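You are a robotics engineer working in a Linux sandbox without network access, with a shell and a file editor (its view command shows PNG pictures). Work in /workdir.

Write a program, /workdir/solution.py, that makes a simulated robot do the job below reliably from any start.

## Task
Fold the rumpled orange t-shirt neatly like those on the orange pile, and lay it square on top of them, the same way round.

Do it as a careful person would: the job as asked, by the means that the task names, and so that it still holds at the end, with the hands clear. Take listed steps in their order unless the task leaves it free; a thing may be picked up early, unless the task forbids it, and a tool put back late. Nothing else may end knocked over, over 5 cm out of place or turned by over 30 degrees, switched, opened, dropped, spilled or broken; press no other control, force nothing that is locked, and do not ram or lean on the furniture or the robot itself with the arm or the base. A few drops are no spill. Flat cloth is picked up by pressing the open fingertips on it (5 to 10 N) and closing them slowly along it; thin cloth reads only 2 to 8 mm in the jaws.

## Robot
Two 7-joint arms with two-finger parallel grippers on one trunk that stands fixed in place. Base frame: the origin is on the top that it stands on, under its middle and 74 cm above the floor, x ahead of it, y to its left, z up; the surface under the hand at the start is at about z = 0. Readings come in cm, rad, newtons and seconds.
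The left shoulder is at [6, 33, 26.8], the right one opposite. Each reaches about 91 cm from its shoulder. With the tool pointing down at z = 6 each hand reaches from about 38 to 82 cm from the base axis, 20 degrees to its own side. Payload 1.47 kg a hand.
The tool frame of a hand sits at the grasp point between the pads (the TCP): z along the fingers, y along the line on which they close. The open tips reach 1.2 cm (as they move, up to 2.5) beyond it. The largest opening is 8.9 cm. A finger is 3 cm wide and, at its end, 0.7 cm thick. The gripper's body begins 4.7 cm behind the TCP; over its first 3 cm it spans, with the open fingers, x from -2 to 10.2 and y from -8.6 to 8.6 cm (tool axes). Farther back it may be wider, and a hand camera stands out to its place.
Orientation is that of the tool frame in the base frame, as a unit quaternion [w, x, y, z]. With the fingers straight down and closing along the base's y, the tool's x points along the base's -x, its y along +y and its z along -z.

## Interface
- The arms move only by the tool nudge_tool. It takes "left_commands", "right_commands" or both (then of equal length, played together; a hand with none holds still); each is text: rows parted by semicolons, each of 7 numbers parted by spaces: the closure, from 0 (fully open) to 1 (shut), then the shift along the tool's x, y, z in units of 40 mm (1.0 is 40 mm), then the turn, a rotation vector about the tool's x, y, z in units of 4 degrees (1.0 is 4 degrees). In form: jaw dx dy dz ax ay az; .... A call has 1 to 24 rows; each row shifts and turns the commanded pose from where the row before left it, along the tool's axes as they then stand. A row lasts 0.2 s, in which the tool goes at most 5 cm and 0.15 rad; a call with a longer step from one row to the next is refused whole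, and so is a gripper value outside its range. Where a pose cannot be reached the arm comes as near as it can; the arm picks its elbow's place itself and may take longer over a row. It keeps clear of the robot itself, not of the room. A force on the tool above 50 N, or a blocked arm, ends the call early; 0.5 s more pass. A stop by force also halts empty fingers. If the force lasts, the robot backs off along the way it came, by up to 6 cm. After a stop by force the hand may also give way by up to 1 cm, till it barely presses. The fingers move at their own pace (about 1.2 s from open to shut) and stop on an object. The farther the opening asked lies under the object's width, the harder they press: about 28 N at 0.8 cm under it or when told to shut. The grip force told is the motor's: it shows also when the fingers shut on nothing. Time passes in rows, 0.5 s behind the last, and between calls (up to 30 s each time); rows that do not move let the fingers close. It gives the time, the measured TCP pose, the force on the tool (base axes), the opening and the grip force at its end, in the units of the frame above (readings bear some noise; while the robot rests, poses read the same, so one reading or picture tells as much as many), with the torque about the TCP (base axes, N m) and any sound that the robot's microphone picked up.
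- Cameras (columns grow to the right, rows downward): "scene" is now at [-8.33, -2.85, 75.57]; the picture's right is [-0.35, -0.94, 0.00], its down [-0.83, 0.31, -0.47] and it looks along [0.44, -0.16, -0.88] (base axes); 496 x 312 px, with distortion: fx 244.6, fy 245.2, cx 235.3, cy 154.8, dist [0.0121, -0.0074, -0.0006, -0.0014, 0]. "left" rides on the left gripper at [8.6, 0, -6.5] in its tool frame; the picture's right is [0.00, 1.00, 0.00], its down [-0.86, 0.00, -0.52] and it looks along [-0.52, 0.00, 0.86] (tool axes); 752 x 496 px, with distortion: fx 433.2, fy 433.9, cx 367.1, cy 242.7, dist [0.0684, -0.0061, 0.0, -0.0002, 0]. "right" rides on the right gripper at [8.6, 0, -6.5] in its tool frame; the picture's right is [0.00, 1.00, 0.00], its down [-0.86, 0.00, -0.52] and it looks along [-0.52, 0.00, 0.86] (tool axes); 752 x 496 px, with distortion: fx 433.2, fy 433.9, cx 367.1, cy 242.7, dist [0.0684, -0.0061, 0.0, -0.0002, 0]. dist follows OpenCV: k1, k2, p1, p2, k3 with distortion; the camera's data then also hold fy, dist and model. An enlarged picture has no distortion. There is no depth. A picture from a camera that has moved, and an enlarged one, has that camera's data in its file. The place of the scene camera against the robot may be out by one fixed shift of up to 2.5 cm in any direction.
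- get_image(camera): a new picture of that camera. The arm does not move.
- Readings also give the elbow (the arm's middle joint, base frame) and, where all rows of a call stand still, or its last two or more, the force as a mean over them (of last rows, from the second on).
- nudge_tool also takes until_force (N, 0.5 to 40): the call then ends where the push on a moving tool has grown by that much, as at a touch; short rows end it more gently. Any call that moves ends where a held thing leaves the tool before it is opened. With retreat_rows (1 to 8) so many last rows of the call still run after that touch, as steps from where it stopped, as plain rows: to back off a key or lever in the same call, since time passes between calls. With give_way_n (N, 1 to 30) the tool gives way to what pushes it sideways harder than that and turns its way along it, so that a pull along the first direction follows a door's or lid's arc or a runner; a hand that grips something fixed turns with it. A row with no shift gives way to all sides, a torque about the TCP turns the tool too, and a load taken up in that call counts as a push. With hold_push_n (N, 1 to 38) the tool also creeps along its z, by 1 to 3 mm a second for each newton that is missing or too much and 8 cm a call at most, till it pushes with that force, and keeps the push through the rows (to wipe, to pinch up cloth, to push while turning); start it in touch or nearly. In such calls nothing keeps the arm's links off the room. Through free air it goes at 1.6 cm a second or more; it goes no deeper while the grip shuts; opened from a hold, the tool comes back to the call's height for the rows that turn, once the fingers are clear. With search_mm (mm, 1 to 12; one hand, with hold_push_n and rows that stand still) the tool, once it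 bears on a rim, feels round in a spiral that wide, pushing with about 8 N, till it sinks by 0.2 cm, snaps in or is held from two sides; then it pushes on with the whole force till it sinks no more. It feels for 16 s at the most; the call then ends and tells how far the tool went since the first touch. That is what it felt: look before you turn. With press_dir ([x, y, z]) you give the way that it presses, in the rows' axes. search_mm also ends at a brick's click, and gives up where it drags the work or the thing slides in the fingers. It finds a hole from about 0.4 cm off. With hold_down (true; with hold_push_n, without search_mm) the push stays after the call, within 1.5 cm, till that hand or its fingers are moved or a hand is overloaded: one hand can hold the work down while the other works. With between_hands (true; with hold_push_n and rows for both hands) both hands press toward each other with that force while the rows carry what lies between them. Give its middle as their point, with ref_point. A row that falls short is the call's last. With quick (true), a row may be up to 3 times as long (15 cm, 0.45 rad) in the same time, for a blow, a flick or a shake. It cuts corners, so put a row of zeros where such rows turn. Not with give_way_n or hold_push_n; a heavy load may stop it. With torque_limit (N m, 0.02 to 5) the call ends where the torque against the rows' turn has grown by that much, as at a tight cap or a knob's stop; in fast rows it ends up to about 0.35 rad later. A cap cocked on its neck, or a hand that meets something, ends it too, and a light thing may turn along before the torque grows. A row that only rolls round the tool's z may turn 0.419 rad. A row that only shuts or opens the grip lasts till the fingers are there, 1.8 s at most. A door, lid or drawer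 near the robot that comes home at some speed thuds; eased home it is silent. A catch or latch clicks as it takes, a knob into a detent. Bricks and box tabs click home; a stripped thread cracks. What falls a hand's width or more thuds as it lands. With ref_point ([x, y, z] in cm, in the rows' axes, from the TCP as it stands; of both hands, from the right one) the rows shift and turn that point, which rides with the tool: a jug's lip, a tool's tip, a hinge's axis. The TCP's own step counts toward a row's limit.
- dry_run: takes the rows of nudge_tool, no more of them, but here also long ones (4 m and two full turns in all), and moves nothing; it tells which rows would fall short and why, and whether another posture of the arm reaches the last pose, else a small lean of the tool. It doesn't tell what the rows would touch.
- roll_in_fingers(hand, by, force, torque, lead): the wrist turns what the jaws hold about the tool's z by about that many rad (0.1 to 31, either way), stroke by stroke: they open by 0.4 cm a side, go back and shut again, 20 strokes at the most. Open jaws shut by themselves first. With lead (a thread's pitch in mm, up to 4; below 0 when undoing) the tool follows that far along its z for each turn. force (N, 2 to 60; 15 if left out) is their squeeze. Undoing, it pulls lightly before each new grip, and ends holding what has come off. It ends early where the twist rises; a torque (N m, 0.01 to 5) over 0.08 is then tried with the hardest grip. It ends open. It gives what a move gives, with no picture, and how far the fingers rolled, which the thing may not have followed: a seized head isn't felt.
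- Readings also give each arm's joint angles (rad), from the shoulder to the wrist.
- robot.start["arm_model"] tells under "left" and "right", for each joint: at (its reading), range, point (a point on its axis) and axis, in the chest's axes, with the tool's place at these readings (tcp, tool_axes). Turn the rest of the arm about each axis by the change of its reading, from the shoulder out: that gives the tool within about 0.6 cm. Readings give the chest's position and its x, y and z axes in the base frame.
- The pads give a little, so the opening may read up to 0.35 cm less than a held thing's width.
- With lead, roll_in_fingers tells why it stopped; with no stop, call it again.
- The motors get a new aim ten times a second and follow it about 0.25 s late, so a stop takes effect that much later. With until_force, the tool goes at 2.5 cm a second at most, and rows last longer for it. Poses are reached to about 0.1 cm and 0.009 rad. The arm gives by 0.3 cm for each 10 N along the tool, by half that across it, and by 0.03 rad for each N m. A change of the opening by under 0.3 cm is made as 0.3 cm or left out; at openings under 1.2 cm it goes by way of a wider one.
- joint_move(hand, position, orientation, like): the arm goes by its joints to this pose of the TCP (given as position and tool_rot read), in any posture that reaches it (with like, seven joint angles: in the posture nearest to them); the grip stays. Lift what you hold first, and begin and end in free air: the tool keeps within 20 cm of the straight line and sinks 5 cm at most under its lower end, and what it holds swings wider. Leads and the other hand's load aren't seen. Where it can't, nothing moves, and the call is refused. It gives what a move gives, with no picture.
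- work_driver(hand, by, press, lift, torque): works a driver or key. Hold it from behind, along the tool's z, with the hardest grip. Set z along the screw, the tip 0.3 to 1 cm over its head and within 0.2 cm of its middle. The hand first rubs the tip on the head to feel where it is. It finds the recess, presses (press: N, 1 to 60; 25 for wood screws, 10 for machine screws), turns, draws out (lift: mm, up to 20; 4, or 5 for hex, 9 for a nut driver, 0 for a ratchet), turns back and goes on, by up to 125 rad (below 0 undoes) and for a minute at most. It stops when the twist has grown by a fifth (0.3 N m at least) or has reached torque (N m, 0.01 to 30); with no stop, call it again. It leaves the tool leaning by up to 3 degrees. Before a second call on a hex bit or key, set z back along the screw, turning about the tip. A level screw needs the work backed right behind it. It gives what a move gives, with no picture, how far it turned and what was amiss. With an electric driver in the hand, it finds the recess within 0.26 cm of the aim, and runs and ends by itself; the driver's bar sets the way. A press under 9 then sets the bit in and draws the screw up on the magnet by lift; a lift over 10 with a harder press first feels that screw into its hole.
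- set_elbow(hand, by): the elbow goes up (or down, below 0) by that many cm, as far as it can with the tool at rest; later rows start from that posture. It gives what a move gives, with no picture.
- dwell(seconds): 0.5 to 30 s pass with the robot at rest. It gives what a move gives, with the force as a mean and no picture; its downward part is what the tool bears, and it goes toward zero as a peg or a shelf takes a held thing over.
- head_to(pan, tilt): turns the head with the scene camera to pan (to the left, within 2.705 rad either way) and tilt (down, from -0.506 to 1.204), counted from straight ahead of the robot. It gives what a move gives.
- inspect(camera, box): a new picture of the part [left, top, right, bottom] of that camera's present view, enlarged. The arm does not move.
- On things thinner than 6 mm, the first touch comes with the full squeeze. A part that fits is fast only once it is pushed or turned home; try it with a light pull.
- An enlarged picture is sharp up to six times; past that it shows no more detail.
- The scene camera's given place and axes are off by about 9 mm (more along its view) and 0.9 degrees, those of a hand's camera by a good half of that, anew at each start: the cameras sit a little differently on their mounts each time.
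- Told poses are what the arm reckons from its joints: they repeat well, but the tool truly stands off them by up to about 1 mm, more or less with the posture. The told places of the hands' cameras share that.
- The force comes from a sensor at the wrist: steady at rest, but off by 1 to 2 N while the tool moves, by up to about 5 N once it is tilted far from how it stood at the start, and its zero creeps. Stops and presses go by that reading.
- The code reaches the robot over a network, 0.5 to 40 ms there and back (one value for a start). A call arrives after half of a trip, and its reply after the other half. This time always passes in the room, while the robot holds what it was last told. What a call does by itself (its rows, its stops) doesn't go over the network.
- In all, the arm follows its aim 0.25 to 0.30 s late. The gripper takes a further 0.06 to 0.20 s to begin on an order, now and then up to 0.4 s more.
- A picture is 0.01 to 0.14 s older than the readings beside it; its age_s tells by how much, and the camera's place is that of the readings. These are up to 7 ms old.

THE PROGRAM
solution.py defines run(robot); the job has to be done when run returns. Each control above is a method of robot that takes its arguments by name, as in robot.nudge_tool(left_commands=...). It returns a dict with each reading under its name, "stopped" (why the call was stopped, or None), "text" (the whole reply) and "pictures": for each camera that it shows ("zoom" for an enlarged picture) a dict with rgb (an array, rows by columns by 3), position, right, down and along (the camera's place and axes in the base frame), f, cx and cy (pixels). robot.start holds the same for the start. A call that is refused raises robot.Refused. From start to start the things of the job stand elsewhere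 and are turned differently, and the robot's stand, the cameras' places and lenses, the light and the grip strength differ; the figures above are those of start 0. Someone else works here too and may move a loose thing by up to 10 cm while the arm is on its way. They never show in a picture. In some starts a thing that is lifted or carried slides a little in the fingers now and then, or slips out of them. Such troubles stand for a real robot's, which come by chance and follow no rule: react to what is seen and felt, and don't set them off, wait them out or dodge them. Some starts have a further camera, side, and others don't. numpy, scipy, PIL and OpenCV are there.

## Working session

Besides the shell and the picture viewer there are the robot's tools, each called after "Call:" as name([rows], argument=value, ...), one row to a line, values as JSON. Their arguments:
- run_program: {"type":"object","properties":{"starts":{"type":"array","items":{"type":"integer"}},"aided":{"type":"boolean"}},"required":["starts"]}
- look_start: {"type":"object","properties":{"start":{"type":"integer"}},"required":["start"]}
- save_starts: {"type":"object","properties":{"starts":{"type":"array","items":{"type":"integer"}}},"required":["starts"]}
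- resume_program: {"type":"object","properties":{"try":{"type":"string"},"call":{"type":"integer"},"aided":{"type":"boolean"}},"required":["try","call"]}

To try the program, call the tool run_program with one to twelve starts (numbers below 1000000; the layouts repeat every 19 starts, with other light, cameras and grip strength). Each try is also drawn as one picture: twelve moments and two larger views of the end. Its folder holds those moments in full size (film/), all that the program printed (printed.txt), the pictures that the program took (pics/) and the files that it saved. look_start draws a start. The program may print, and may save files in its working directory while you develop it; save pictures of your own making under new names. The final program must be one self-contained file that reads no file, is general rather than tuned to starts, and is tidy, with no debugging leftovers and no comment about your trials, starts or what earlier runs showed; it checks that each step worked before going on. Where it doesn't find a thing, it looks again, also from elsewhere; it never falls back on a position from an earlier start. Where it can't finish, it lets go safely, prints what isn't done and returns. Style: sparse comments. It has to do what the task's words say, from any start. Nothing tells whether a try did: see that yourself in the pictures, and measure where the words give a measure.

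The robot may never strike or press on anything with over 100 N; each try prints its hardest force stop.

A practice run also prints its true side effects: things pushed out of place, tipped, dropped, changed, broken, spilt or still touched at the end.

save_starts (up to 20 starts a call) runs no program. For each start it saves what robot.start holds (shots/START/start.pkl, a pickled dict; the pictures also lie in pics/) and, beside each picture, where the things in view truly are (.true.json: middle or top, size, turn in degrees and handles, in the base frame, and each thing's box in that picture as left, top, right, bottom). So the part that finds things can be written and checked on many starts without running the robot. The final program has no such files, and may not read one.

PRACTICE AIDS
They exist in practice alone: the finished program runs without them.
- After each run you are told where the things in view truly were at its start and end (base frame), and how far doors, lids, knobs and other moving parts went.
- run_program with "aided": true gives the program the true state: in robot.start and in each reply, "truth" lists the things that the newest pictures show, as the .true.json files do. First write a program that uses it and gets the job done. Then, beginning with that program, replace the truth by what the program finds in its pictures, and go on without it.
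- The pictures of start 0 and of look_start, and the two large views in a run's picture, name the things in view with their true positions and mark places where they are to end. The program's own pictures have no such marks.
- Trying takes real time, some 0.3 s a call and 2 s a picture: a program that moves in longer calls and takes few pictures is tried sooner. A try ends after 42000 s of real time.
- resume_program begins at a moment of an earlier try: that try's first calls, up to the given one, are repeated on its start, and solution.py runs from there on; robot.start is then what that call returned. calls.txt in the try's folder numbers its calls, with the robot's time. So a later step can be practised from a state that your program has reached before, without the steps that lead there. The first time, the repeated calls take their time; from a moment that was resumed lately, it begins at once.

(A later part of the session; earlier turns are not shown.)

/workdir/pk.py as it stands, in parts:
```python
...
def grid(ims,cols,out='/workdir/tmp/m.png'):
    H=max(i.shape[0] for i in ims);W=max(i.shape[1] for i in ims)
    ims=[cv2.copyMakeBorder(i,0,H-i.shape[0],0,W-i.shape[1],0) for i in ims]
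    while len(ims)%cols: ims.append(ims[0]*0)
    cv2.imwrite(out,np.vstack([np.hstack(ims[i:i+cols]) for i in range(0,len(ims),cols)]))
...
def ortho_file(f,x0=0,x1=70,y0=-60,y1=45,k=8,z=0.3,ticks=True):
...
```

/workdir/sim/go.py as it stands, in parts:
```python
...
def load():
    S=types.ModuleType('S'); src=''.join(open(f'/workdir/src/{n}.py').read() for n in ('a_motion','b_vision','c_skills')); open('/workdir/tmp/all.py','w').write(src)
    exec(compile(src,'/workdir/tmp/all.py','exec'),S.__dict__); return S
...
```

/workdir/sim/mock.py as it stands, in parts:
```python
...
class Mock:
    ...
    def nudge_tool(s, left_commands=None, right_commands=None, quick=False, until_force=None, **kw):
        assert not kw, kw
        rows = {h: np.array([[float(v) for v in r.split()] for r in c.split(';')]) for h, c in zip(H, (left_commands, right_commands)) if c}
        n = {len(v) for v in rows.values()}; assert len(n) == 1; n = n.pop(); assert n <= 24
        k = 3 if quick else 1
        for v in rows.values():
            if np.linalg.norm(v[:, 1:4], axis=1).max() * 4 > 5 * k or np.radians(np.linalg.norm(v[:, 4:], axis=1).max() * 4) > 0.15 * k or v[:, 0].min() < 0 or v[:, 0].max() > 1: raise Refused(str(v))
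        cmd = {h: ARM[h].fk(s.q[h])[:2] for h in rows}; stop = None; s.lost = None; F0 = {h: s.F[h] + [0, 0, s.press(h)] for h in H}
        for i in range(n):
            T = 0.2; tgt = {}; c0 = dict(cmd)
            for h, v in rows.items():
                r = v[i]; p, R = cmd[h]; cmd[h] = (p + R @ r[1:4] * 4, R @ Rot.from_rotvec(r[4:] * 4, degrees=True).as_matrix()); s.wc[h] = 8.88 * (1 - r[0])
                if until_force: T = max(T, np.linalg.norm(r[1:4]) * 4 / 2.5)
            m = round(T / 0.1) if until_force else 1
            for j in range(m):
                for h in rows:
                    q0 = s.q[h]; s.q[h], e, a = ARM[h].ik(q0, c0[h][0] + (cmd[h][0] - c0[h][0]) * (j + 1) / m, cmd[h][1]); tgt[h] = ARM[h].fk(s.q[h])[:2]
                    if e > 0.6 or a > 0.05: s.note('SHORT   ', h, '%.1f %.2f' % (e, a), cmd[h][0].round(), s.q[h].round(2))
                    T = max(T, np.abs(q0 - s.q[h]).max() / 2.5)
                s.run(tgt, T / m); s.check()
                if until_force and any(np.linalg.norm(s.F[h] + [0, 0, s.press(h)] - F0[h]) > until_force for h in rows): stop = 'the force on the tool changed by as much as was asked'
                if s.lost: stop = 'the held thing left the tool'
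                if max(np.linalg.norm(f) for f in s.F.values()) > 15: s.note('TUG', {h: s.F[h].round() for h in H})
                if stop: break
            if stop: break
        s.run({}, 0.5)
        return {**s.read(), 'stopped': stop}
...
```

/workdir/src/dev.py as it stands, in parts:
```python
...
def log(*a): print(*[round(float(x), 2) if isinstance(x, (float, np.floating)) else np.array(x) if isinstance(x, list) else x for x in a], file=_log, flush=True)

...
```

```bash
cd /workdir; cat > lg.py <<'E'
import sys,re
# lg.py run start from to
r,a,b=sys.argv[1],int(sys.argv[2]),int(sys.argv[3]); on=a<=1
for l in open(f'/workdir/runs/{r}/log.txt'):
    m=re.match(r'   #(\d+) ',l)
    if m:
        on=a<=int(m.group(1))<=b
        l=re.sub(r' q\[[^\]]*\]','',l) if len(sys.argv)<5 else l
        l=re.sub(r'\[\s+','[',re.sub(r'\s+',' ',l)).replace('the force on the tool changed by as much as was asked','FORCE').replace('stopped in row','stop').replace('nudge','n')
        l=re.sub(r'; the com.*','',l); l=re.sub(r'(\d)\. ',r'\1 ',l); l=re.sub(r'(\d)\.\]',r'\1]',l); l=re.sub(r' r=\d+','',l)
        if on: print(l[:230])
    elif on: print(l[:60].split(' hem')[0].rstrip())
E
python3 lg.py 009_start2 12 140; ls runs/009_start2 | tr '\n' ' '
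```

```text
 #13 n7 t=16.2 l[37.5 33.9 44.4] F[-0.1 0 0.3] w8.88 r[40 -15.1 55.2] F[0.5 0.1 0.5] w8.88 
 #15 n5 t=18.7 l[37.5 34 44.4] F[-0.1 0 0.4] w8.88 r[37.6 -38 38.5] F[0.5 -0.1 0.5] w8.88 
 #16 n11 t=21.5 l[24.4 -11.7 5.3] F[-0.2 0.1 0.3] w5.45 r[37.6 -38 38.5] F[0.6 0.1 0.5] w8.88 
 #17 n4 t=22.8 l[24.3 -11.8 3 ] F[0.1 0 0.2] w5.45 r[37.6 -38 38.5] F[0.5 0.3 0.6] w8.88 
 #18 n2 t=23.8 l[24.2 -11.7 2.7] F[0.2 0 0.9] w5.45 r[37.6 -38 38.5] F[0.4 0.2 0.5] w8.88 
 #19 n2 t=24.7 l[24.3 -11.7 2.5] F[0.1 0.2 3.8] w5.47 r[37.6 -38 38.5] F[0.3 -0.1 0.5] w8.88 
 #20 n6 t=27.7 l[26.4 -13.6 2.8] F[0.6 -0.2 8.8] w0.36 r[37.6 -38 38.5] F[0.3 0.1 0.6] w8.88 
take_heap -> left t=28
 #22 n11 t=31.3 l[45.9 -24.1 54.9] F[-0.2 -0.7 0 ] w0.36 r[37.6 -38 38.4] F[0.6 0.1 0.5] w8.88 
 #24 n13 t=34.6 l[26.9 16.9 15.4] F[0.2 -0.2 -0.3] w0.36 r[45.6 -21.4 40.4] F[0.3 -0.1 0 ] w8.88 
 #27 n7 t=36.7 l[26.9 16.9 15.4] F[0.3 -0.2 -0.2] w0.36 r[43.2 -18.4 5 ] F[0.2 0.1 0.3] w4.49 
 #29 n4 t=38.0 l[26.9 16.9 15.4] F[0.2 -0.2 -0.1] w0.36 r[43.4 -18.1 2.7] F[-1 0.1 5.7] w4.51 
 #31 n6 t=44.6 l[26.9 16.9 15.4] F[0.3 -0.2 -0.1] w0.36 r[43 -16.1 2.8] F[0.3 -2.2 11.4] w0.36 
take_lowest ->  t=45
 #33 n10 t=47.2 l[42.1 5 44.4] F[0.2 -0.4 -0.3] w0.36 r[42.1 -30.8 43.9] F[0 0.5 -0.3] w0.36 
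 #35 n7 t=49.9 l[42.1 9.2 44.4] F[0.1 -1.6 -0.4] w0.36 r[42.1 -35.1 44.1] F[0.3 1 -0.2] w0.36 stop 3 (left hand): FORCE
stretch -> 44.32 t=50
 #37 n5 t=51.5 l[42.1 11.8 52.4] F[0.3 0 -0.3] w3.55 r[42.1 -35.1 44.1] F[0.4 -0.3 -0.6] w0.36 
 #38 n12 t=54.4 l[37.5 34 44.4] F[-0.2 -0.2 0.1] w8.88 r[45.9 -1 56.4] F[0.8 0.1 -0.4] w0.36 
 #40 n14 t=58.0 l[46 -4.5 40.3] F[0.4 -0.3 0 ] w8.88 r[34 -41.1 15.4] F[-0.2 0.4 -0.1] w0.36 
 #43 n7 t=60.0 l[47.1 0.1 4.9] F[0.1 0 0.1] w4.44 r[34 -41.1 15.4] F[-0.2 0.6 0.1] w0.36 
 #45 n4 t=61.4 l[47.2 -0.1 2.6] F[0.3 -0.1 0.2] w4.44 r[34 -41.1 15.4] F[-0.3 0.6 0 ] w0.36 
 #47 n2 t=62.4 l[47.2 -0.1 2.5] F[0.4 0.1 3 ] w4.44 r[34 -41.1 15.4] F[-0.3 0.5 0.3] w0.36 
 #49 n6 t=64.5 l[46.8 -2.2 2.5] F[0.2 0.3 6.5] w0.0 r[34 -41.1 15.4] F[-0.5 0.7 0.2] w0.36 
take_lowest -> FAIL t=64
NOTE SETBACK the left hand holds no cloth
 #51 n1 t=66.3 l[46.6 -2 2.1] F[0.1 0.1 -0.1] w8.33 r[34 -41.1 15.3] F[0 0.3 0.2] w8.83 
 #52 n8 t=68.6 l[37.4 33.9 44.4] F[0.2 -0.5 0.1] w8.88 r[37.8 -38 38.4] F[0.4 0.3 0.1] w8.88 
 #53 joint1 t=69.5 l[37.4 33.9 44.3] F[0.2 -0.3 0.2] w8.88 r[37.8 -38 38.4] F[0.4 0 0.5] w8.88 
let_go ->  t=70
 #54 n5 t=71.2 l[37.5 33.9 44.4] F[0.1 -0.3 0.1] w8.88 r[40 -15 55.2] F[0.7 0.3 -0.2] w8.88 
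 #56 n5 t=73.1 l[37.5 33.9 44.4] F[0 -0.2 0.3] w8.88 r[37.6 -38.1 38.5] F[-0.2 -0.1 0.2] w8.88 
 #57 n9 t=75.4 l[41.6 1.2 5.5] F[0.2 0.2 -0.1] w5.4 r[37.6 -38.1 38.5] F[0.1 0 -0.2] w8.88 
 #58 n4 t=76.8 l[41.7 1.2 3 ] F[0.4 -0.2 1.2] w5.4 r[37.6 -38.1 38.5] F[0 0.1 -0.2] w8.88 
 #59 n2 t=77.7 l[41.7 1.1 2.8] F[0.7 0.6 3 ] w5.4 r[37.6 -38.1 38.5] F[0.1 0.2 0.1] w8.88 
 #60 n6 t=80.2 l[41.7 -1.6 3 ] F[1 0.6 7.7] w0.41 r[37.6 -38.1 38.5] F[0 -0.1 0 ] w8.88 
take_heap -> left t=80
 #62 n11 t=83.0 l[45.8 -23.9 55.1] F[0 -0.5 0 ] w0.36 r[37.7 -38 38.5] F[0.1 -0.6 0 ] w8.88 
 #64 n13 t=87.0 l[27 17.1 15.4] F[0.2 -0.1 0 ] w0.36 r[45.5 -21.4 40.3] F[0.6 -0.1 0.1] w8.88 
 #67 n8 t=90.0 l[27 17.1 15.4] F[0.1 -0.2 0 ] w0.36 r[36.8 -25.2 4.9] F[-0.1 -0.5 -0.1] w4.37 
 #69 n4 t=91.4 l[27 17.1 15.4] F[0.2 -0.2 0 ] w0.36 r[36.5 -25.1 2.6] F[0 -0.3 2.8] w4.37 
 #71 n6 t=98.0 l[27 17.1 15.4] F[0.2 -0.2 0 ] w0.36 r[36.2 -22.9 2.7] F[0.2 -1.1 7.8] w0.36 
take_lowest ->  t=98
 #73 n10 t=100.7 l[42 7 44.5] F[-0.2 -0.2 -0.5] w0.36 r[42 -33 44.1] F[0 0.3 -0.4] w0.36 
 #75 n6 t=104.2 l[42 13.1 44.5] F[0.1 -2 -0.2] w0.36 r[42 -39.1 44.3] F[0 2 0.2] w0.31 stop 5 (left hand): FORCE
stretch -> 52.23 t=104
 #77 n15 t=107.7 l[23.9 10.9 11.4] F[0.7 -1.3 0 ] w0.36 r[24.2 -40.1 11.3] F[0.1 0.9 -0.1] w0.31 
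lay_out ->  t=108
 #79 n5 t=109.9 l[24 13.4 19.4] F[0.1 -0.3 0.1] w3.65 r[24.3 -40.1 11.3] F[0 0.1 -0.2] w0.31 
 #81 n7 t=112.0 l[47.2 -8.6 42.1] F[-0.3 -0.6 0.6] w8.88 r[24.3 -40.2 11.3] F[0 0.5 0 ] w0.31 
 #84 n10 t=114.7 l[44 -3.7 4.9] F[-0.3 -0.5 0.3] w4.44 r[24.3 -40.1 11.3] F[-0.2 0.1 0.2] w0.31 
 #86 n4 t=116.1 l[44.1 -3.8 2.6] F[-0.3 -0.1 2.7] w4.49 r[24.3 -40.1 11.3] F[-0.2 -0.1 0 ] w0.31 
 #88 n2 t=117.0 l[44.1 -3.8 2.5] F[-0.5 1.2 7.2] w4.51 r[24.3 -40.1 11.3] F[-0.1 -0.1 0.1] w0.31 
 #90 n6 t=123.6 l[42 -3.9 2.6] F[1.7 -0.9 9.5] w0.31 r[24.3 -40.1 11.3] F[0.1 0 -0.1] w0.31 
take_apex -> False t=124
 #92 n13 t=126.8 l[41.8 6.1 43.8] F[0.1 -0.5 -0.2] w0.29 r[42 -32.2 44.4] F[-0.1 0.1 -0.1] w0.29 
 #94 n6 t=129.5 l[42 10.5 44.1] F[0.1 -2.1 -0.2] w0.31 r[42 -36.4 44.4] F[0.4 1.7 0 ] w0.24 stop 3 (right hand): FORCE
stretch -> 46.9 t=130
 #96 n15 t=133.1 l[23.9 5.6 11.4] F[0.3 -1.4 -0.2] w0.31 r[24.4 -40.4 11.4] F[0.1 0.9 0.1] w0.24 
lay_out ->  t=133
 #98 n5 t=134.7 l[24 5.5 11.3] F[0 -0.2 -0.1] w0.29 r[24.4 -42.9 19.4] F[0 0.2 -0.5] w3.55 
 #100 n7 t=136.8 l[24 5.6 11.3] F[0 -0.3 0 ] w0.29 r[47.2 -14.4 42.2] F[0.8 0.1 0.2] w8.88 
 #102 joint1 t=138.5 l[24 5.5 11.3] F[-0.1 -0.3 0 ] w0.29 r[47.3 -14.4 42.2] F[0.5 0.1 0.1] w8.88 
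 #104 n8 t=140.7 l[24 5.6 11.3] F[-0.1 -0.3 0 ] w0.29 r[52.7 -1 4.9] F[0.1 0.1 -0.3] w4.39 
 #106 n4 t=142.1 l[24 5.5 11.3] F[0 -0.3 -0.1] w0.29 r[52.8 -0.8 2.6] F[-0.1 0 3.9] w4.39 
 #108 n6 t=149.1 l[24 5.5 11.3] F[0 -0.4 -0.1] w0.29 r[52.9 -2.9 2.7] F[0.1 0.9 8.5] w0.31 
take_hem ->  t=149
 #110 n13 t=152.2 l[41.8 0.5 48.9] F[0 -0.4 -0.4] w0.31 r[42 -26.6 39.5] F[0.3 0.3 -0.3] w0.29 
 #112 n9 t=155.2 l[41.8 5.6 49 ] F[0.1 0 0.3] w0.0 r[42 -31.5 39.6] F[-0.3 -0.1 -0.8] w0.29 stop 4 (right hand): FORCE
stretch -> FAIL t=155
NOTE SETBACK the left hand holds no cloth
 #114 n8 t=157.4 l[41.8 5.5 49 ] F[0.2 0 0.2] w0.0 r[36 -13.9 16.6] F[0.2 0.3 0.4] w0.29 
 #116 n1 t=159.3 l[41.8 5.5 49 ] F[0.2 -0.1 -0.2] w8.88 r[36 -13.9 16.6] F[0.1 0.2 0.3] w8.88 
 #117 n8 t=161.6 l[37.4 34 44.5] F[-0.2 -0.4 0.2] w8.88 r[37.7 -38.1 38.4] F[-0.2 0.4 -0.2] w8.88 
 #118 joint1 t=162.6 l[37.4 34 44.5] F[-0.1 -0.5 0.1] w8.88 r[37.8 -38.1 38.4] F[0.5 0.1 -0.2] w8.88 
let_go ->  t=163
 #119 n5 t=165.0 l[37.6 34 44.4] F[-0.1 -0.3 0.5] w8.88 r[40 -15.1 55.2] F[0.2 0.2 0.2] w8.88 
 #121 n9 t=168.2 l[37.6 34 44.4] F[-0.1 -0.4 0.4] w8.88 r[34.6 -25 5.4] F[0.2 -0.2 0.7] w5.4 
 #122 n4 t=169.6 l[37.6 34 44.4] F[-0.1 -0.5 0.4] w8.88 r[34.6 -24.9 3.2] F[-0.4 1 6.5] w5.52 
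 #123 n6 t=176.2 l[37.6 34 44.4] F[-0.1 -0.4 0.4] w8.88 r[35 -22.4 3.2] F[-0.7 -1.1 9.7] w0.17 
take_heap -> right t=176
 #125 n12 t=177.2 l[37.5 34.1 44.4] F[-0.1 -0.6 0.3] w8.88 r[35 -22.4 18.1] F[0.2 0.2 -0.4] w0.0 stop 3 (right hand): the held thing left the tool
take_lowest -> FAIL t=177
NOTE SETBACK stopped in row 3 (right hand): the held thing l
 #127 n1 t=178.5 l[37.5 34.1 44.4] F[-0.1 -0.5 0.2] w8.88 r[34.9 -22.4 18.1] F[0.2 0.3 0 ] w7.25 
 #128 n5 t=180.0 l[37.5 34 44.4] F[-0.1 -0.5 0.4] w8.88 r[37.6 -38.1 38.4] F[-0.2 0.1 0.2] w8.88 
let_go ->  t=180
 #129 n4 t=182.2 l[34.2 23.2 35.6] F[-0.1 -0.3 0.5] w8.88 r[41.1 -26 55.2] F[0.1 -0.2 -0.2] w8.88 
TRUTH [{'name': 'orange t-shirt', 'centre': [36.2, -14.3, 2.
 {'name': 'folded orange t-shirt', 'centre': [35.2, 20.6, 5.
 {'name': 'folded orange t-shirt', 'centre': [34.7, 21.1, 3.
 {'name': 'folded orange t-shirt', 'centre': [34.3, 20.1, 1.
calls.txt film film.png log.txt pics printed.txt s020_take_heap.jpg s022_take_lowest.jpg s024_take_lowest.jpg s027_take_lowest.jpg s029_take_lowest.jpg s031_take_lowest.jpg s033_stretch.jpg s035_stretch.jpg s038_take_lowest.jpg s040_take_lowest.jpg s043_take_lowest.jpg s045_take_lowest.jpg s047_take_lowest.jpg s049_take_lowest.jpg s060_take_heap.jpg s062_take_lowest.jpg s064_take_lowest.jpg s067_take_lowest.jpg s069_take_lowest.jpg s071_take_lowest.jpg s073_stretch.jpg s075_stretch.jpg s077_lay_out.jpg s079_take_apex.jpg s081_take_apex.jpg s084_take_apex.jpg s086_take_apex.jpg s088_take_apex.jpg s090_take_apex.jpg s092_stretch.jpg s094_stretch.jpg s096_lay_out.jpg s098_take_hem.jpg s100_take_hem.jpg s104_take_hem.jpg s106_take_hem.jpg s108_take_hem.jpg s110_stretch.jpg s112_stretch.jpg s114_let_go.jpg s123_take_heap.jpg s125_take_lowest.jpg solution.py v003_survey.pkl v004_survey.pkl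 v006_survey.pkl v008_survey.pkl v010_survey.pkl v012_survey.pkl v014_take_heap.pkl v026_take_lowest.pkl v042_take_lowest.pkl v055_take_heap.pkl v066_take_lowest.pkl v083_take_apex.pkl v103_take_hem.pkl v120_take_heap.pkl v130_end.pkl v131_end.pkl 
```

```bash
cd /workdir; cat > sh.py <<'E'
import sys,glob,cv2,re,pk
# sh.py run cols scale n n n ...
r,cols,k=sys.argv[1],int(sys.argv[2]),float(sys.argv[3]); ims=[]
for n in sys.argv[4:]:
    rr=r
    if ':' in n: s,n=n.split(':'); rr=r.split('start')[0]+'start'+s
    if n[0]=='v':
        f=glob.glob(f'/workdir/runs/{rr}/v{int(n[1:]):03d}_*.pkl')[0]; im=pk.load(f,sc=k*0.66)
    elif n[0]=='o':
        f=glob.glob(f'/workdir/runs/{rr}/v{int(n[1:]):03d}_*.pkl')[0]; im=pk.ortho_file(f,5,68,-50,30,6*k)
    else:
        f=glob.glob(f'/workdir/runs/{rr}/s{int(n):03d}_*.jpg')[0]; im=cv2.imread(f); im=cv2.resize(im,(int(496*k),int(496*k*im.shape[0]/im.shape[1])),interpolation=cv2.INTER_AREA if im.shape[1]>496*k else cv2.INTER_CUBIC)
        cv2.putText(im,f.split('start')[-1][:-4],(4,16),0,0.55,(0,255,255),2)
    ims.append(im)
pk.grid(ims,cols)
E
python3 sh.py 009_start2 4 0.95 v14 22 24 v26 31 35 38 v42 49 v55 v66 75 77 v83 90 94 96 v103 108 110
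```

```text
(no output)
```

View /workdir/tmp/m.png

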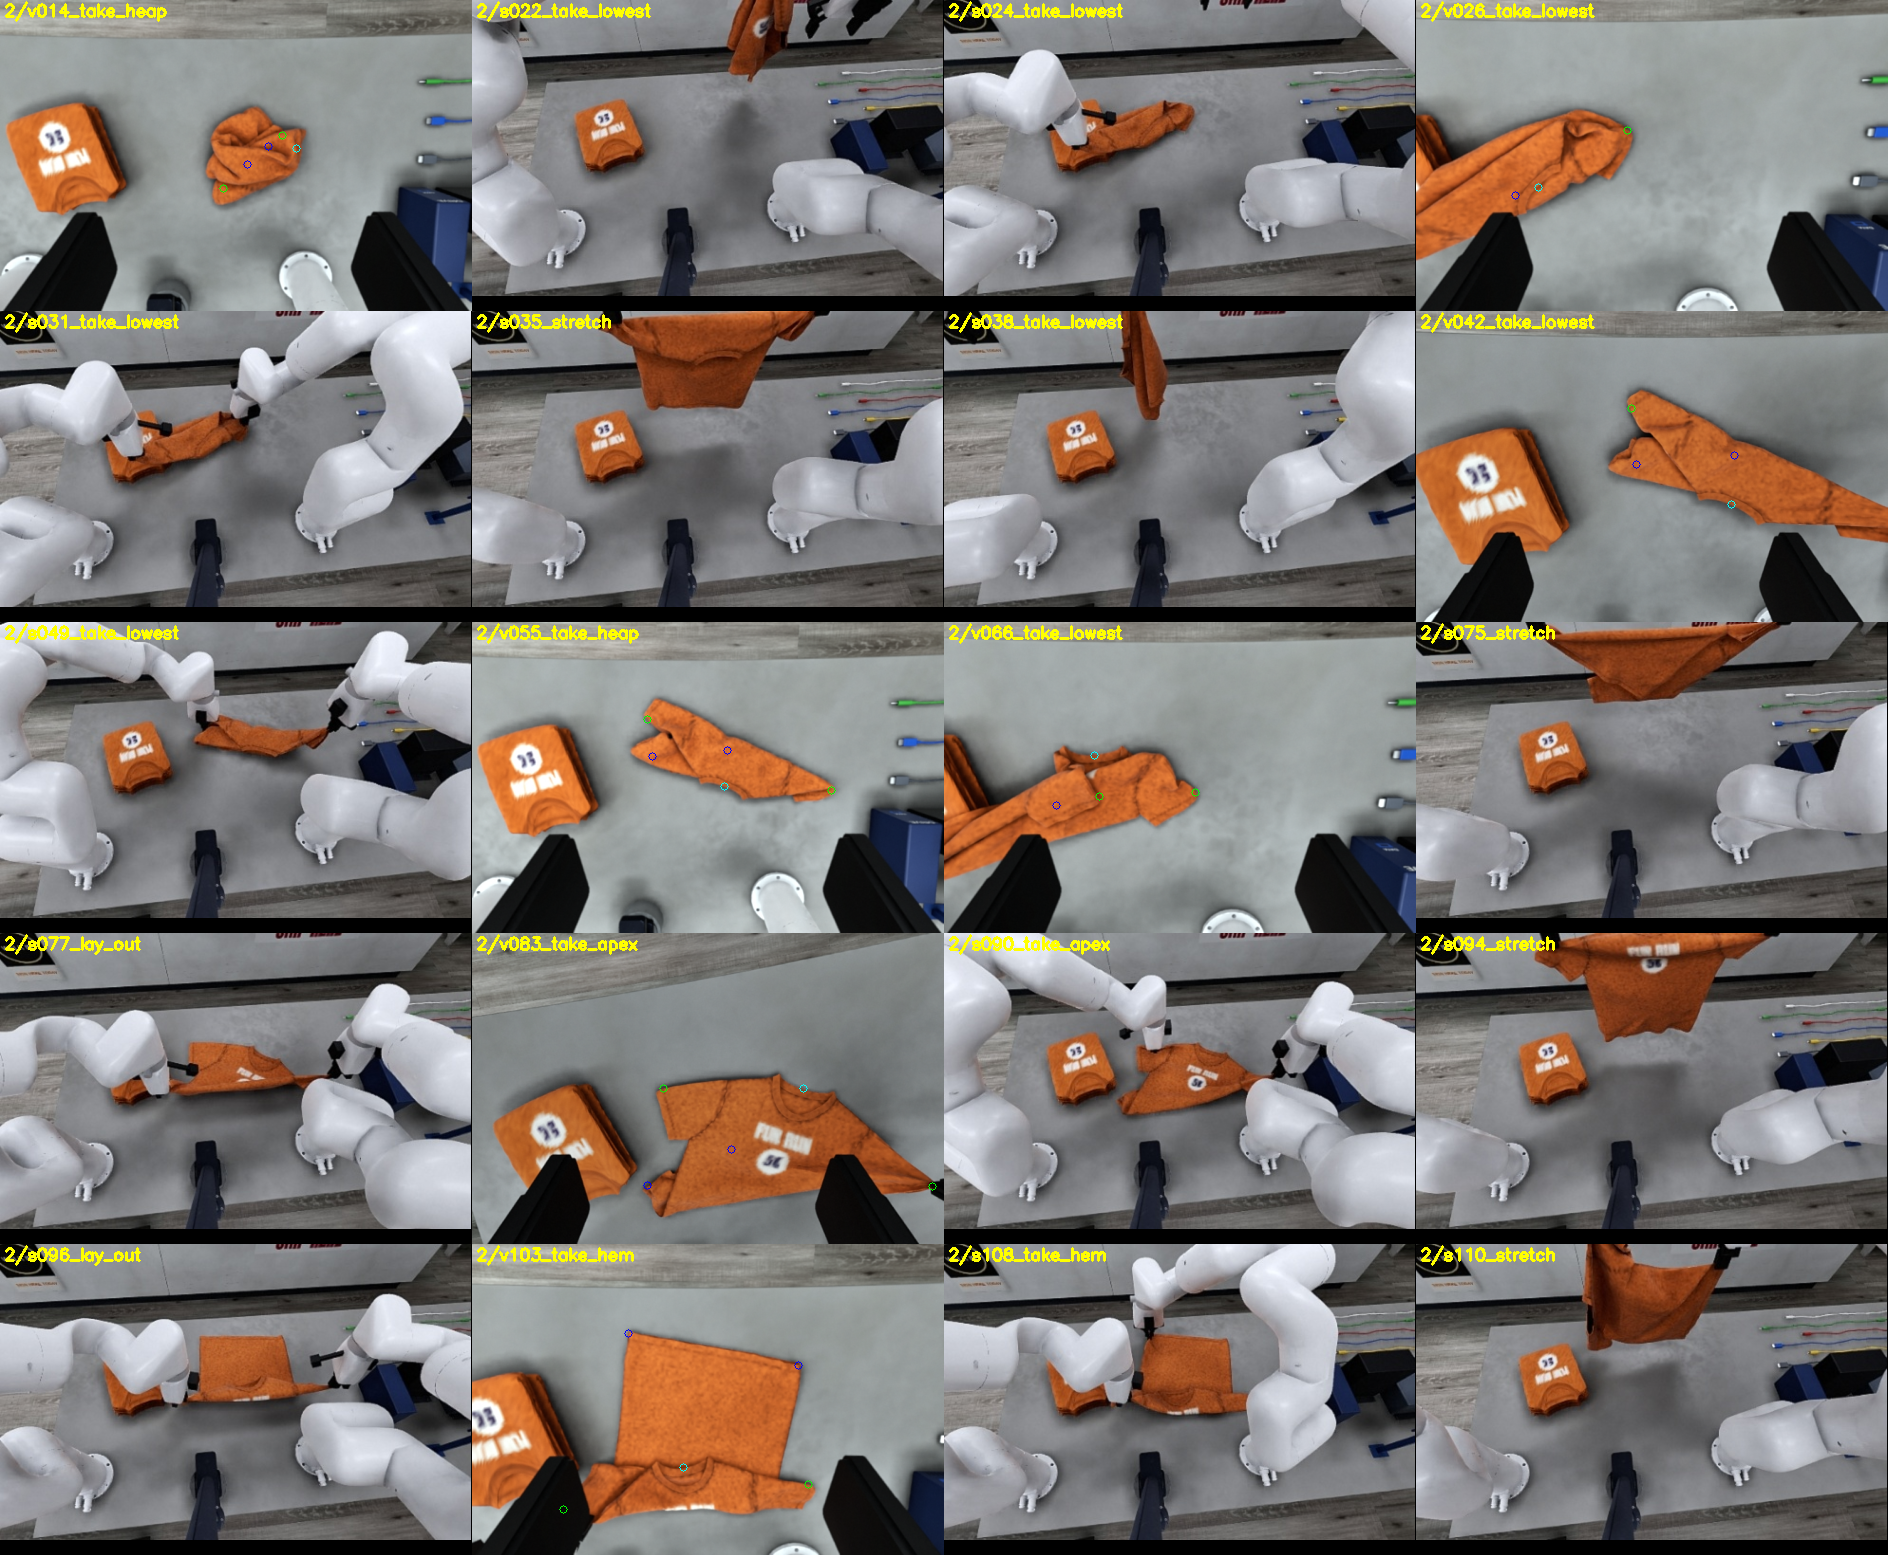

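```bash
cd /workdir; for s in 7 11 9 0 13; do echo == $s; python3 lg.py 009_start$s 1 300 | grep -B2 -E "^stretch" | grep -v "^--" | grep -v "^stretch" | cut -c1-170; done
```

```text
== 7
 #32 n8 t=42.9 l[41.9 1.7 43.6] F[0 -0.4 -0.1] w0.35 r[42.1 -27.9 44.4] F[-0.2 0.4 -0.5] w0.32 
 #34 n8 t=46.2 l[42 7.5 44 ] F[0.1 -1.7 0 ] w0.35 r[42.1 -33.6 44.3] F[-0.2 1.8 -0.4] w0.32 stop 4 (left hand): FORCE
 #48 n10 t=69.0 l[42.1 2.1 44.4] F[0.2 -0.4 0 ] w0.32 r[42 -27.9 44 ] F[-0.2 0.1 -0.4] w0.29 
 #50 n8 t=73.4 l[42 10.6 44.4] F[0.1 -2.1 0.1] w0.32 r[42.1 -36.6 44.2] F[-0.3 1.8 -0.4] w0.29 stop 6 (left hand): FORCE
 #65 n8 t=91.1 l[42 6.9 43.9] F[0.4 -0.4 -0.4] w0.29 r[41.9 -33 44.4] F[-0.4 0.1 -0.5] w0.29 
 #67 n6 t=94.5 l[42 12.9 44.3] F[0.5 -1.7 0.2] w0.29 r[42 -39 44.4] F[-0.2 1.7 -0.5] w0.29 stop 5 (right hand): FORCE
 #83 n13 t=118.6 l[42.2 7.8 44.1] F[0 -0.6 -0.3] w0.29 r[42 -34 44.4] F[-0.4 0.1 -0.7] w0.29 
 #85 n5 t=121.6 l[42.1 12.8 44.2] F[0.2 -2.2 -0.1] w0.29 r[42 -39 44.3] F[-0.4 2.3 -0.7] w0.29 stop 4 (right hand): FORCE
 #109 n10 t=161.5 l[42.1 1.1 44.4] F[-0.2 -0.7 -0.2] w0.35 r[41.8 -27.3 43.6] F[-0.5 0 -0.6] w0.49 
 #111 n8 t=163.6 l[42.1 3.8 44.3] F[0.3 -2.8 0.1] w0.35 r[41.8 -29.9 43.8] F[-0.5 2 -0.5] w0.49 stop 2 (left hand): FORCE
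 #126 n8 t=186.6 l[42 4.4 43.9] F[0 0 -0.5] w0.23 r[42 -30.3 44.5] F[-0.3 -0.2 -0.5] w0.49 
 #128 n7 t=189.2 l[42 8.6 44.1] F[0.4 -2.4 0 ] w0.23 r[42 -34.6 44.4] F[-0.5 2 -0.5] w0.49 stop 3 (left hand): FORCE
 #142 n9 t=211.7 l[42.1 7.5 44.4] F[0.1 -0.3 -0.1] w0.23 r[42.1 -33.5 44 ] F[-0.1 0 -0.6] w0.32 
 #144 n5 t=215.0 l[42 13.2 44.4] F[0.2 -2.4 -0.2] w0.23 r[42 -39.2 44.2] F[-0.3 1.8 -0.3] w0.29 stop 4 (left hand): FORCE
 #160 n13 t=239.6 l[41.9 -2.3 48.3] F[0 -0.5 0 ] w0.35 r[41.9 -23.5 40 ] F[-0.1 0 -0.6] w0.23 
 #162 n10 t=243.5 l[41.9 6.2 48.7] F[0.2 -0.1 -0.6] w0.35 r[41.9 -32.2 39.9] F[-0.2 0.1 -0.3] w0.12 stop 5 (right hand): the held thing left the tool
== 11
 #31 n9 t=48.1 l[41.9 2.2 44.2] F[0.1 -0.8 -0.4] w0.32 r[42 -28.4 44.4] F[0 0.2 -0.8] w0.43 
 #33 n8 t=51.0 l[41.9 7.1 44.3] F[0.1 -1.2 -0.5] w0.32 r[42 -33.3 44.4] F[0.1 0.9 -0.5] w0.4 stop 4 (left hand): FORCE
 #49 n9 t=73.0 l[42.1 3 44.4] F[-0.2 -0.7 -0.5] w0.32 r[42 -28.9 43.8] F[0.5 0.4 -0.9] w0.29 
 #51 n8 t=77.1 l[41.9 10.7 44.4] F[0.2 -2.4 -0.4] w0.32 r[42 -36.6 44.1] F[0.3 2.4 -0.3] w0.29 stop 5 (right hand): FORCE
 #66 n8 t=100.0 l[42.1 9 43.8] F[-0.1 -0.7 -1.1] w0.32 r[42 -35.1 44.5] F[0.2 0.5 -0.4] w0.29 
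 #68 n5 t=103.4 l[42 15.2 44.3] F[0.1 -2.3 -0.6] w0.32 r[42 -41.2 44.4] F[-0.1 2.3 -0.6] w0.29 stop 5 (right hand): FORCE
 #84 n13 t=128.2 l[41.9 0.2 48.4] F[-0.1 0 -0.4] w0.32 r[42 -25.8 39.9] F[0.3 0.3 -0.5] w0.29 
 #86 n9 t=131.7 l[41.9 6.5 48.5] F[0.1 -0.1 -0.1] w0.14 r[41.9 -32.4 39.9] F[0.2 0.2 -0.5] w0.29 stop 4 (right hand): FORCE
== 9
 #33 n10 t=48.8 l[42.1 3.9 44.3] F[-0.7 0.3 -0.3] w0.27 r[41.9 -29.9 43.8] F[0.1 0 -0.4] w0.24 
 #35 n7 t=52.2 l[42.1 9.7 44.4] F[-0.4 0.4 -0.3] w0.27 r[42 -35.8 44.1] F[0.1 -0.2 0.1] w0.12 stop 4 (left hand): FORCE
 #60 n12 t=90.7 l[42 4.3 44.4] F[0 -0.3 -0.3] w0.36 r[41.9 -30.1 44.1] F[0.2 0.3 -0.2] w0.24 
 #62 n7 t=93.2 l[42 7.9 44.5] F[-0.4 -2 -0.4] w0.36 r[42 -33.8 44.2] F[-0.1 2.1 -0.3] w0.24 stop 3 (left hand): FORCE
 #93 n11 t=137.8 l[42.1 7.5 44.4] F[0 -0.2 -0.3] w0.24 r[42 -33.2 43.8] F[0.1 0.2 -0.2] w0.33 
 #95 n5 t=140.9 l[42 12.6 44.4] F[-0.1 -1.8 0 ] w0.24 r[42 -38.3 44.2] F[0 1.7 -0.1] w0.27 stop 4 (left hand): FORCE
 #110 n13 t=162.0 l[41.9 -0.6 48.4] F[-0.4 -0.1 -0.7] w0.27 r[41.9 -25.1 39.9] F[0 0 0] w0.27 
 #112 n9 t=165.6 l[41.9 5.6 48.6] F[-0.4 -2.2 -1.1] w0.27 r[41.9 -31.6 39.9] F[0 1.8 0.4] w0.27 stop 4 (left hand): FORCE
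 #145 n8 t=219.6 l[41.9 2.1 43.9] F[-0.1 -0.3 0.2] w0.24 r[42 -28.5 44.4] F[-0.2 0.4 0.2] w0.21 
 #147 n8 t=224.0 l[42 10.7 44.2] F[-0.1 -2.1 -0.3] w0.24 r[42 -36.9 44.4] F[0.1 2.1 0.2] w0.21 stop 6 (left hand): FORCE
 #163 n11 t=246.3 l[42 7.4 44.4] F[-0.4 -0.3 -0.6] w0.15 r[41.9 -33.3 43.9] F[0.2 0.2 0.3] w0.21 
 #165 n5 t=249.7 l[42 13.3 44.4] F[-0.2 -2.3 -0.5] w0.15 r[41.9 -39.1 44.2] F[0.1 2.5 0.1] w0.21 stop 4 (left hand): FORCE
 #180 n13 t=271.2 l[41.8 -2.9 48.5] F[-0.3 -0.6 -1 ] w0.27 r[42 -22.9 39.9] F[0 0.1 0.4] w0.21 
 #182 n10 t=273.1 l[41.8 -0.9 48.5] F[-0.3 -2.1 -1 ] w0.27 r[41.9 -25 40 ] F[0.1 2 0.8] w0.21 stop 2 (right hand): FORCE
== 0
 #32 n8 t=45.0 l[42.3 2.5 43.8] F[0.3 -0.3 -0.3] w0.29 r[42.1 -28.8 44.4] F[-0.1 0.1 -0.4] w0.33 
 #34 n8 t=47.6 l[42.2 6.5 43.9] F[0 -1.1 -0.1] w0.29 r[42 -32.7 44.4] F[0 1.1 -0.3] w0.23 stop 3 (right hand): FORCE
 #50 n9 t=68.8 l[42.1 2.4 44.4] F[0.3 -0.3 -0.3] w0.29 r[41.9 -28.4 43.7] F[0.1 -0.1 -0.3] w0.36 
 #52 n8 t=72.6 l[42 9.3 44.5] F[0.2 -1.2 0 ] w0.29 r[42 -35.4 44.1] F[0 1.1 -0.3] w0.33 stop 5 (left hand): FORCE
 #67 n8 t=93.4 l[42 6.1 43.9] F[-0.2 -0.2 -0.1] w0.29 r[42.1 -32.3 44.5] F[0 -0.1 -0.5] w0.33 
 #69 n6 t=96.3 l[42.1 11.2 44.2] F[-0.1 -1.7 -0.1] w0.29 r[42 -37.3 44.4] F[-0.1 1.5 -0.3] w0.33 stop 4 (left hand): FORCE
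 #97 n10 t=137.4 l[42 6.9 44.4] F[0 0.1 -0.4] w0.23 r[41.9 -33 43.9] F[-0.4 -0.2 -0.3] w0.2 
 #99 n6 t=140.1 l[42 11.3 44.4] F[-0.2 -1.5 0.2] w0.29 r[42 -37.4 44.2] F[-0.4 1.3 -0.1] w0.2 stop 4 (left hand): FORCE
 #114 n13 t=161.1 l[42 4.7 43.9] F[-0.5 -0.3 0.3] w0.29 r[41.9 -30.5 44.4] F[-0.3 -0.1 -0.3] w0.2 
 #116 n7 t=164.0 l[41.9 9.4 44 ] F[-0.1 -2.2 0.1] w0.29 r[41.9 -35.4 44.4] F[-0.2 1.8 -0.3] w0.2 stop 4 (left hand): FORCE
 #132 n13 t=186.1 l[41.8 -2.4 48.9] F[-0.2 -0.1 -0.1] w0.29 r[42.1 -23.6 39.5] F[-0.4 -0.5 -0.1] w0.29 
 #134 n10 t=188.9 l[41.8 2.1 48.8] F[-0.2 -1.3 -0.3] w0.29 r[42.1 -28.1 39.6] F[-0.3 1.1 0.4] w0.29 stop 3 (left hand): FORCE
 #168 n8 t=237.0 l[42.1 3.9 43.9] F[0.2 -0.3 0.1] w0.29 r[42.2 -30.1 44.4] F[-0.3 -0.3 -0.3] w0.33 
 #170 n7 t=241.2 l[42 11.9 44.2] F[0.4 -1.9 -0.2] w0.29 r[42 -38 44.4] F[-0.4 1.6 -0.2] w0.33 stop 5 (left hand): FORCE
 #185 n13 t=262.4 l[42.2 2 44 ] F[0.1 0 -0.1] w0.33 r[42.1 -28.3 44.5] F[-0.5 -0.2 -0.5] w0.29 
 #187 n8 t=265.9 l[42.1 8.4 44.2] F[0 -1.8 -0.3] w0.29 r[42 -34.7 44.5] F[-0.4 1.8 -0.6] w0.29 stop 4 (left hand): FORCE
== 13
 #31 n8 t=48.9 l[42 -0.5 43.5] F[-0.3 -0.4 -0.3] w0.3 r[42.1 -25.6 44.4] F[0 0 0] w0.65 
 #33 n9 t=51.5 l[42 3.6 43.8] F[-0.1 -2.4 -0.1] w0.3 r[42.1 -29.8 44.4] F[-0.1 2 -0.6] w0.65 stop 3 (right hand): FORCE
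 #47 n10 t=70.2 l[42 1.5 44.4] F[0.2 -0.5 -0.5] w0.3 r[41.9 -27.1 44.1] F[0.5 0.2 -0.2] w0.34 
 #49 n8 t=73.1 l[42 6.3 44.4] F[0 -1.8 -0.3] w0.3 r[41.9 -32 44.2] F[0.3 1.5 -0.1] w0.34 stop 3 (left hand): FORCE
 #64 n9 t=96.9 l[42 5.4 44.1] F[-0.2 -0.5 -0.1] w0.27 r[42 -31.4 44.5] F[-0.1 0 -0.5] w0.34 
 #66 n6 t=100.0 l[42 10.9 44.3] F[0.2 -2.4 0.1] w0.27 r[42 -37 44.4] F[-0.1 1.7 -0.3] w0.34 stop 4 (left hand): FORCE
 #96 n10 t=141.4 l[41.9 5.2 44.4] F[-0.1 -0.5 0.2] w0.27 r[42 -30.8 43.9] F[0.2 0.4 -0.2] w0.46 
 #98 n7 t=143.9 l[42 8.9 44.5] F[0.2 -2.9 0.4] w0.27 r[42 -34.7 44 ] F[0.2 2 -0.2] w0.46 stop 3 (left hand): FORCE
 #112 n8 t=165.6 l[41.9 2 43.8] F[0.3 -0.7 -0.2] w0.3 r[42.1 -27.9 44.4] F[-0.1 0.1 -0.4] w0.46 
 #114 n8 t=168.6 l[41.9 6.9 44.1] F[0.1 -2.6 0.2] w0.3 r[42 -32.8 44.4] F[-0.2 2.1 -0.1] w0.46 stop 4 (left hand): FORCE
 #140 n9 t=210.6 l[42.1 6.5 44.1] F[-0.1 -0.6 -0.1] w0.27 r[41.9 -32.5 44.5] F[0 0.2 -0.2] w0.15 
 #142 n6 t=214.3 l[42 13.1 44.4] F[-0.1 -2.4 0.4] w0.27 r[41.9 -39.2 44.4] F[0 2 0.1] w0.15 stop 5 (right hand): FORCE
 #158 n13 t=240.5 l[41.6 0 48.5] F[0 -0.5 0 ] w0.42 r[41.7 -26 40 ] F[-0.3 -0.3 0.1] w0.15 
 #160 n9 t=243.4 l[41.8 4.9 48.6] F[-0.1 -1.1 -0.2] w0.34 r[41.8 -31 40 ] F[-0.5 0.6 0.3] w0.15 stop 4 (right hand): FORCE
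```

```bash
cd /workdir; for s in 7 0 11 13 9; do echo $s: $(ls runs/009_start$s | grep "^v" | grep -v survey | sed 's/.pkl//' | tr '\n' ' '); done; python3 - <<'E'
import glob,pk
fs=[f for s in (7,0,11,13,9) for f in sorted(glob.glob(f'runs/009_start{s}/v*.pkl')) if any(k in f for k in('apex','hem','far_side','lay_by'))]
pk.grid([pk.load(f,sc=0.52) for f in fs],5)
fs=[f for s in (7,0,11,13,9) for f in sorted(glob.glob(f'runs/009_start{s}/v*.pkl')) if any(k in f for k in('lowest',))]
pk.grid([pk.load(f,crop=(60,20,700,400),sc=0.5) for f in fs],6,'tmp/m2.png')
E
```

```text
7: v014_take_heap v025_take_lowest v041_take_lowest v058_take_lowest v076_take_apex v092_take_heap v102_take_lowest v119_take_lowest v135_take_lowest v153_take_apex v169_take_heap v173_end v174_end
0: v014_take_heap v025_take_lowest v041_take_lowest v060_take_lowest v078_take_apex v090_take_lowest v107_take_apex v125_take_hem v138_lay_by_side v146_fold_far_side v150_take_heap v161_take_lowest v178_take_apex
11: v013_take_heap v024_take_lowest v040_take_lowest v059_take_lowest v077_take_apex v093_take_heap v097_take_heap v101_end v102_end
13: v015_take_heap v024_take_lowest v040_take_lowest v057_take_lowest v075_take_apex v089_take_lowest v105_take_lowest v122_take_heap v133_take_lowest v151_take_apex v164_lay_by_side v172_fold_far_side v181_end v182_end
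9: v014_take_heap v026_take_lowest v042_take_lowest v053_take_lowest v071_take_apex v084_take_lowest v103_take_apex v116_lay_by_side v125_fold_far_side v129_take_heap v138_take_lowest v154_take_lowest v173_take_apex v190_take_heap
```

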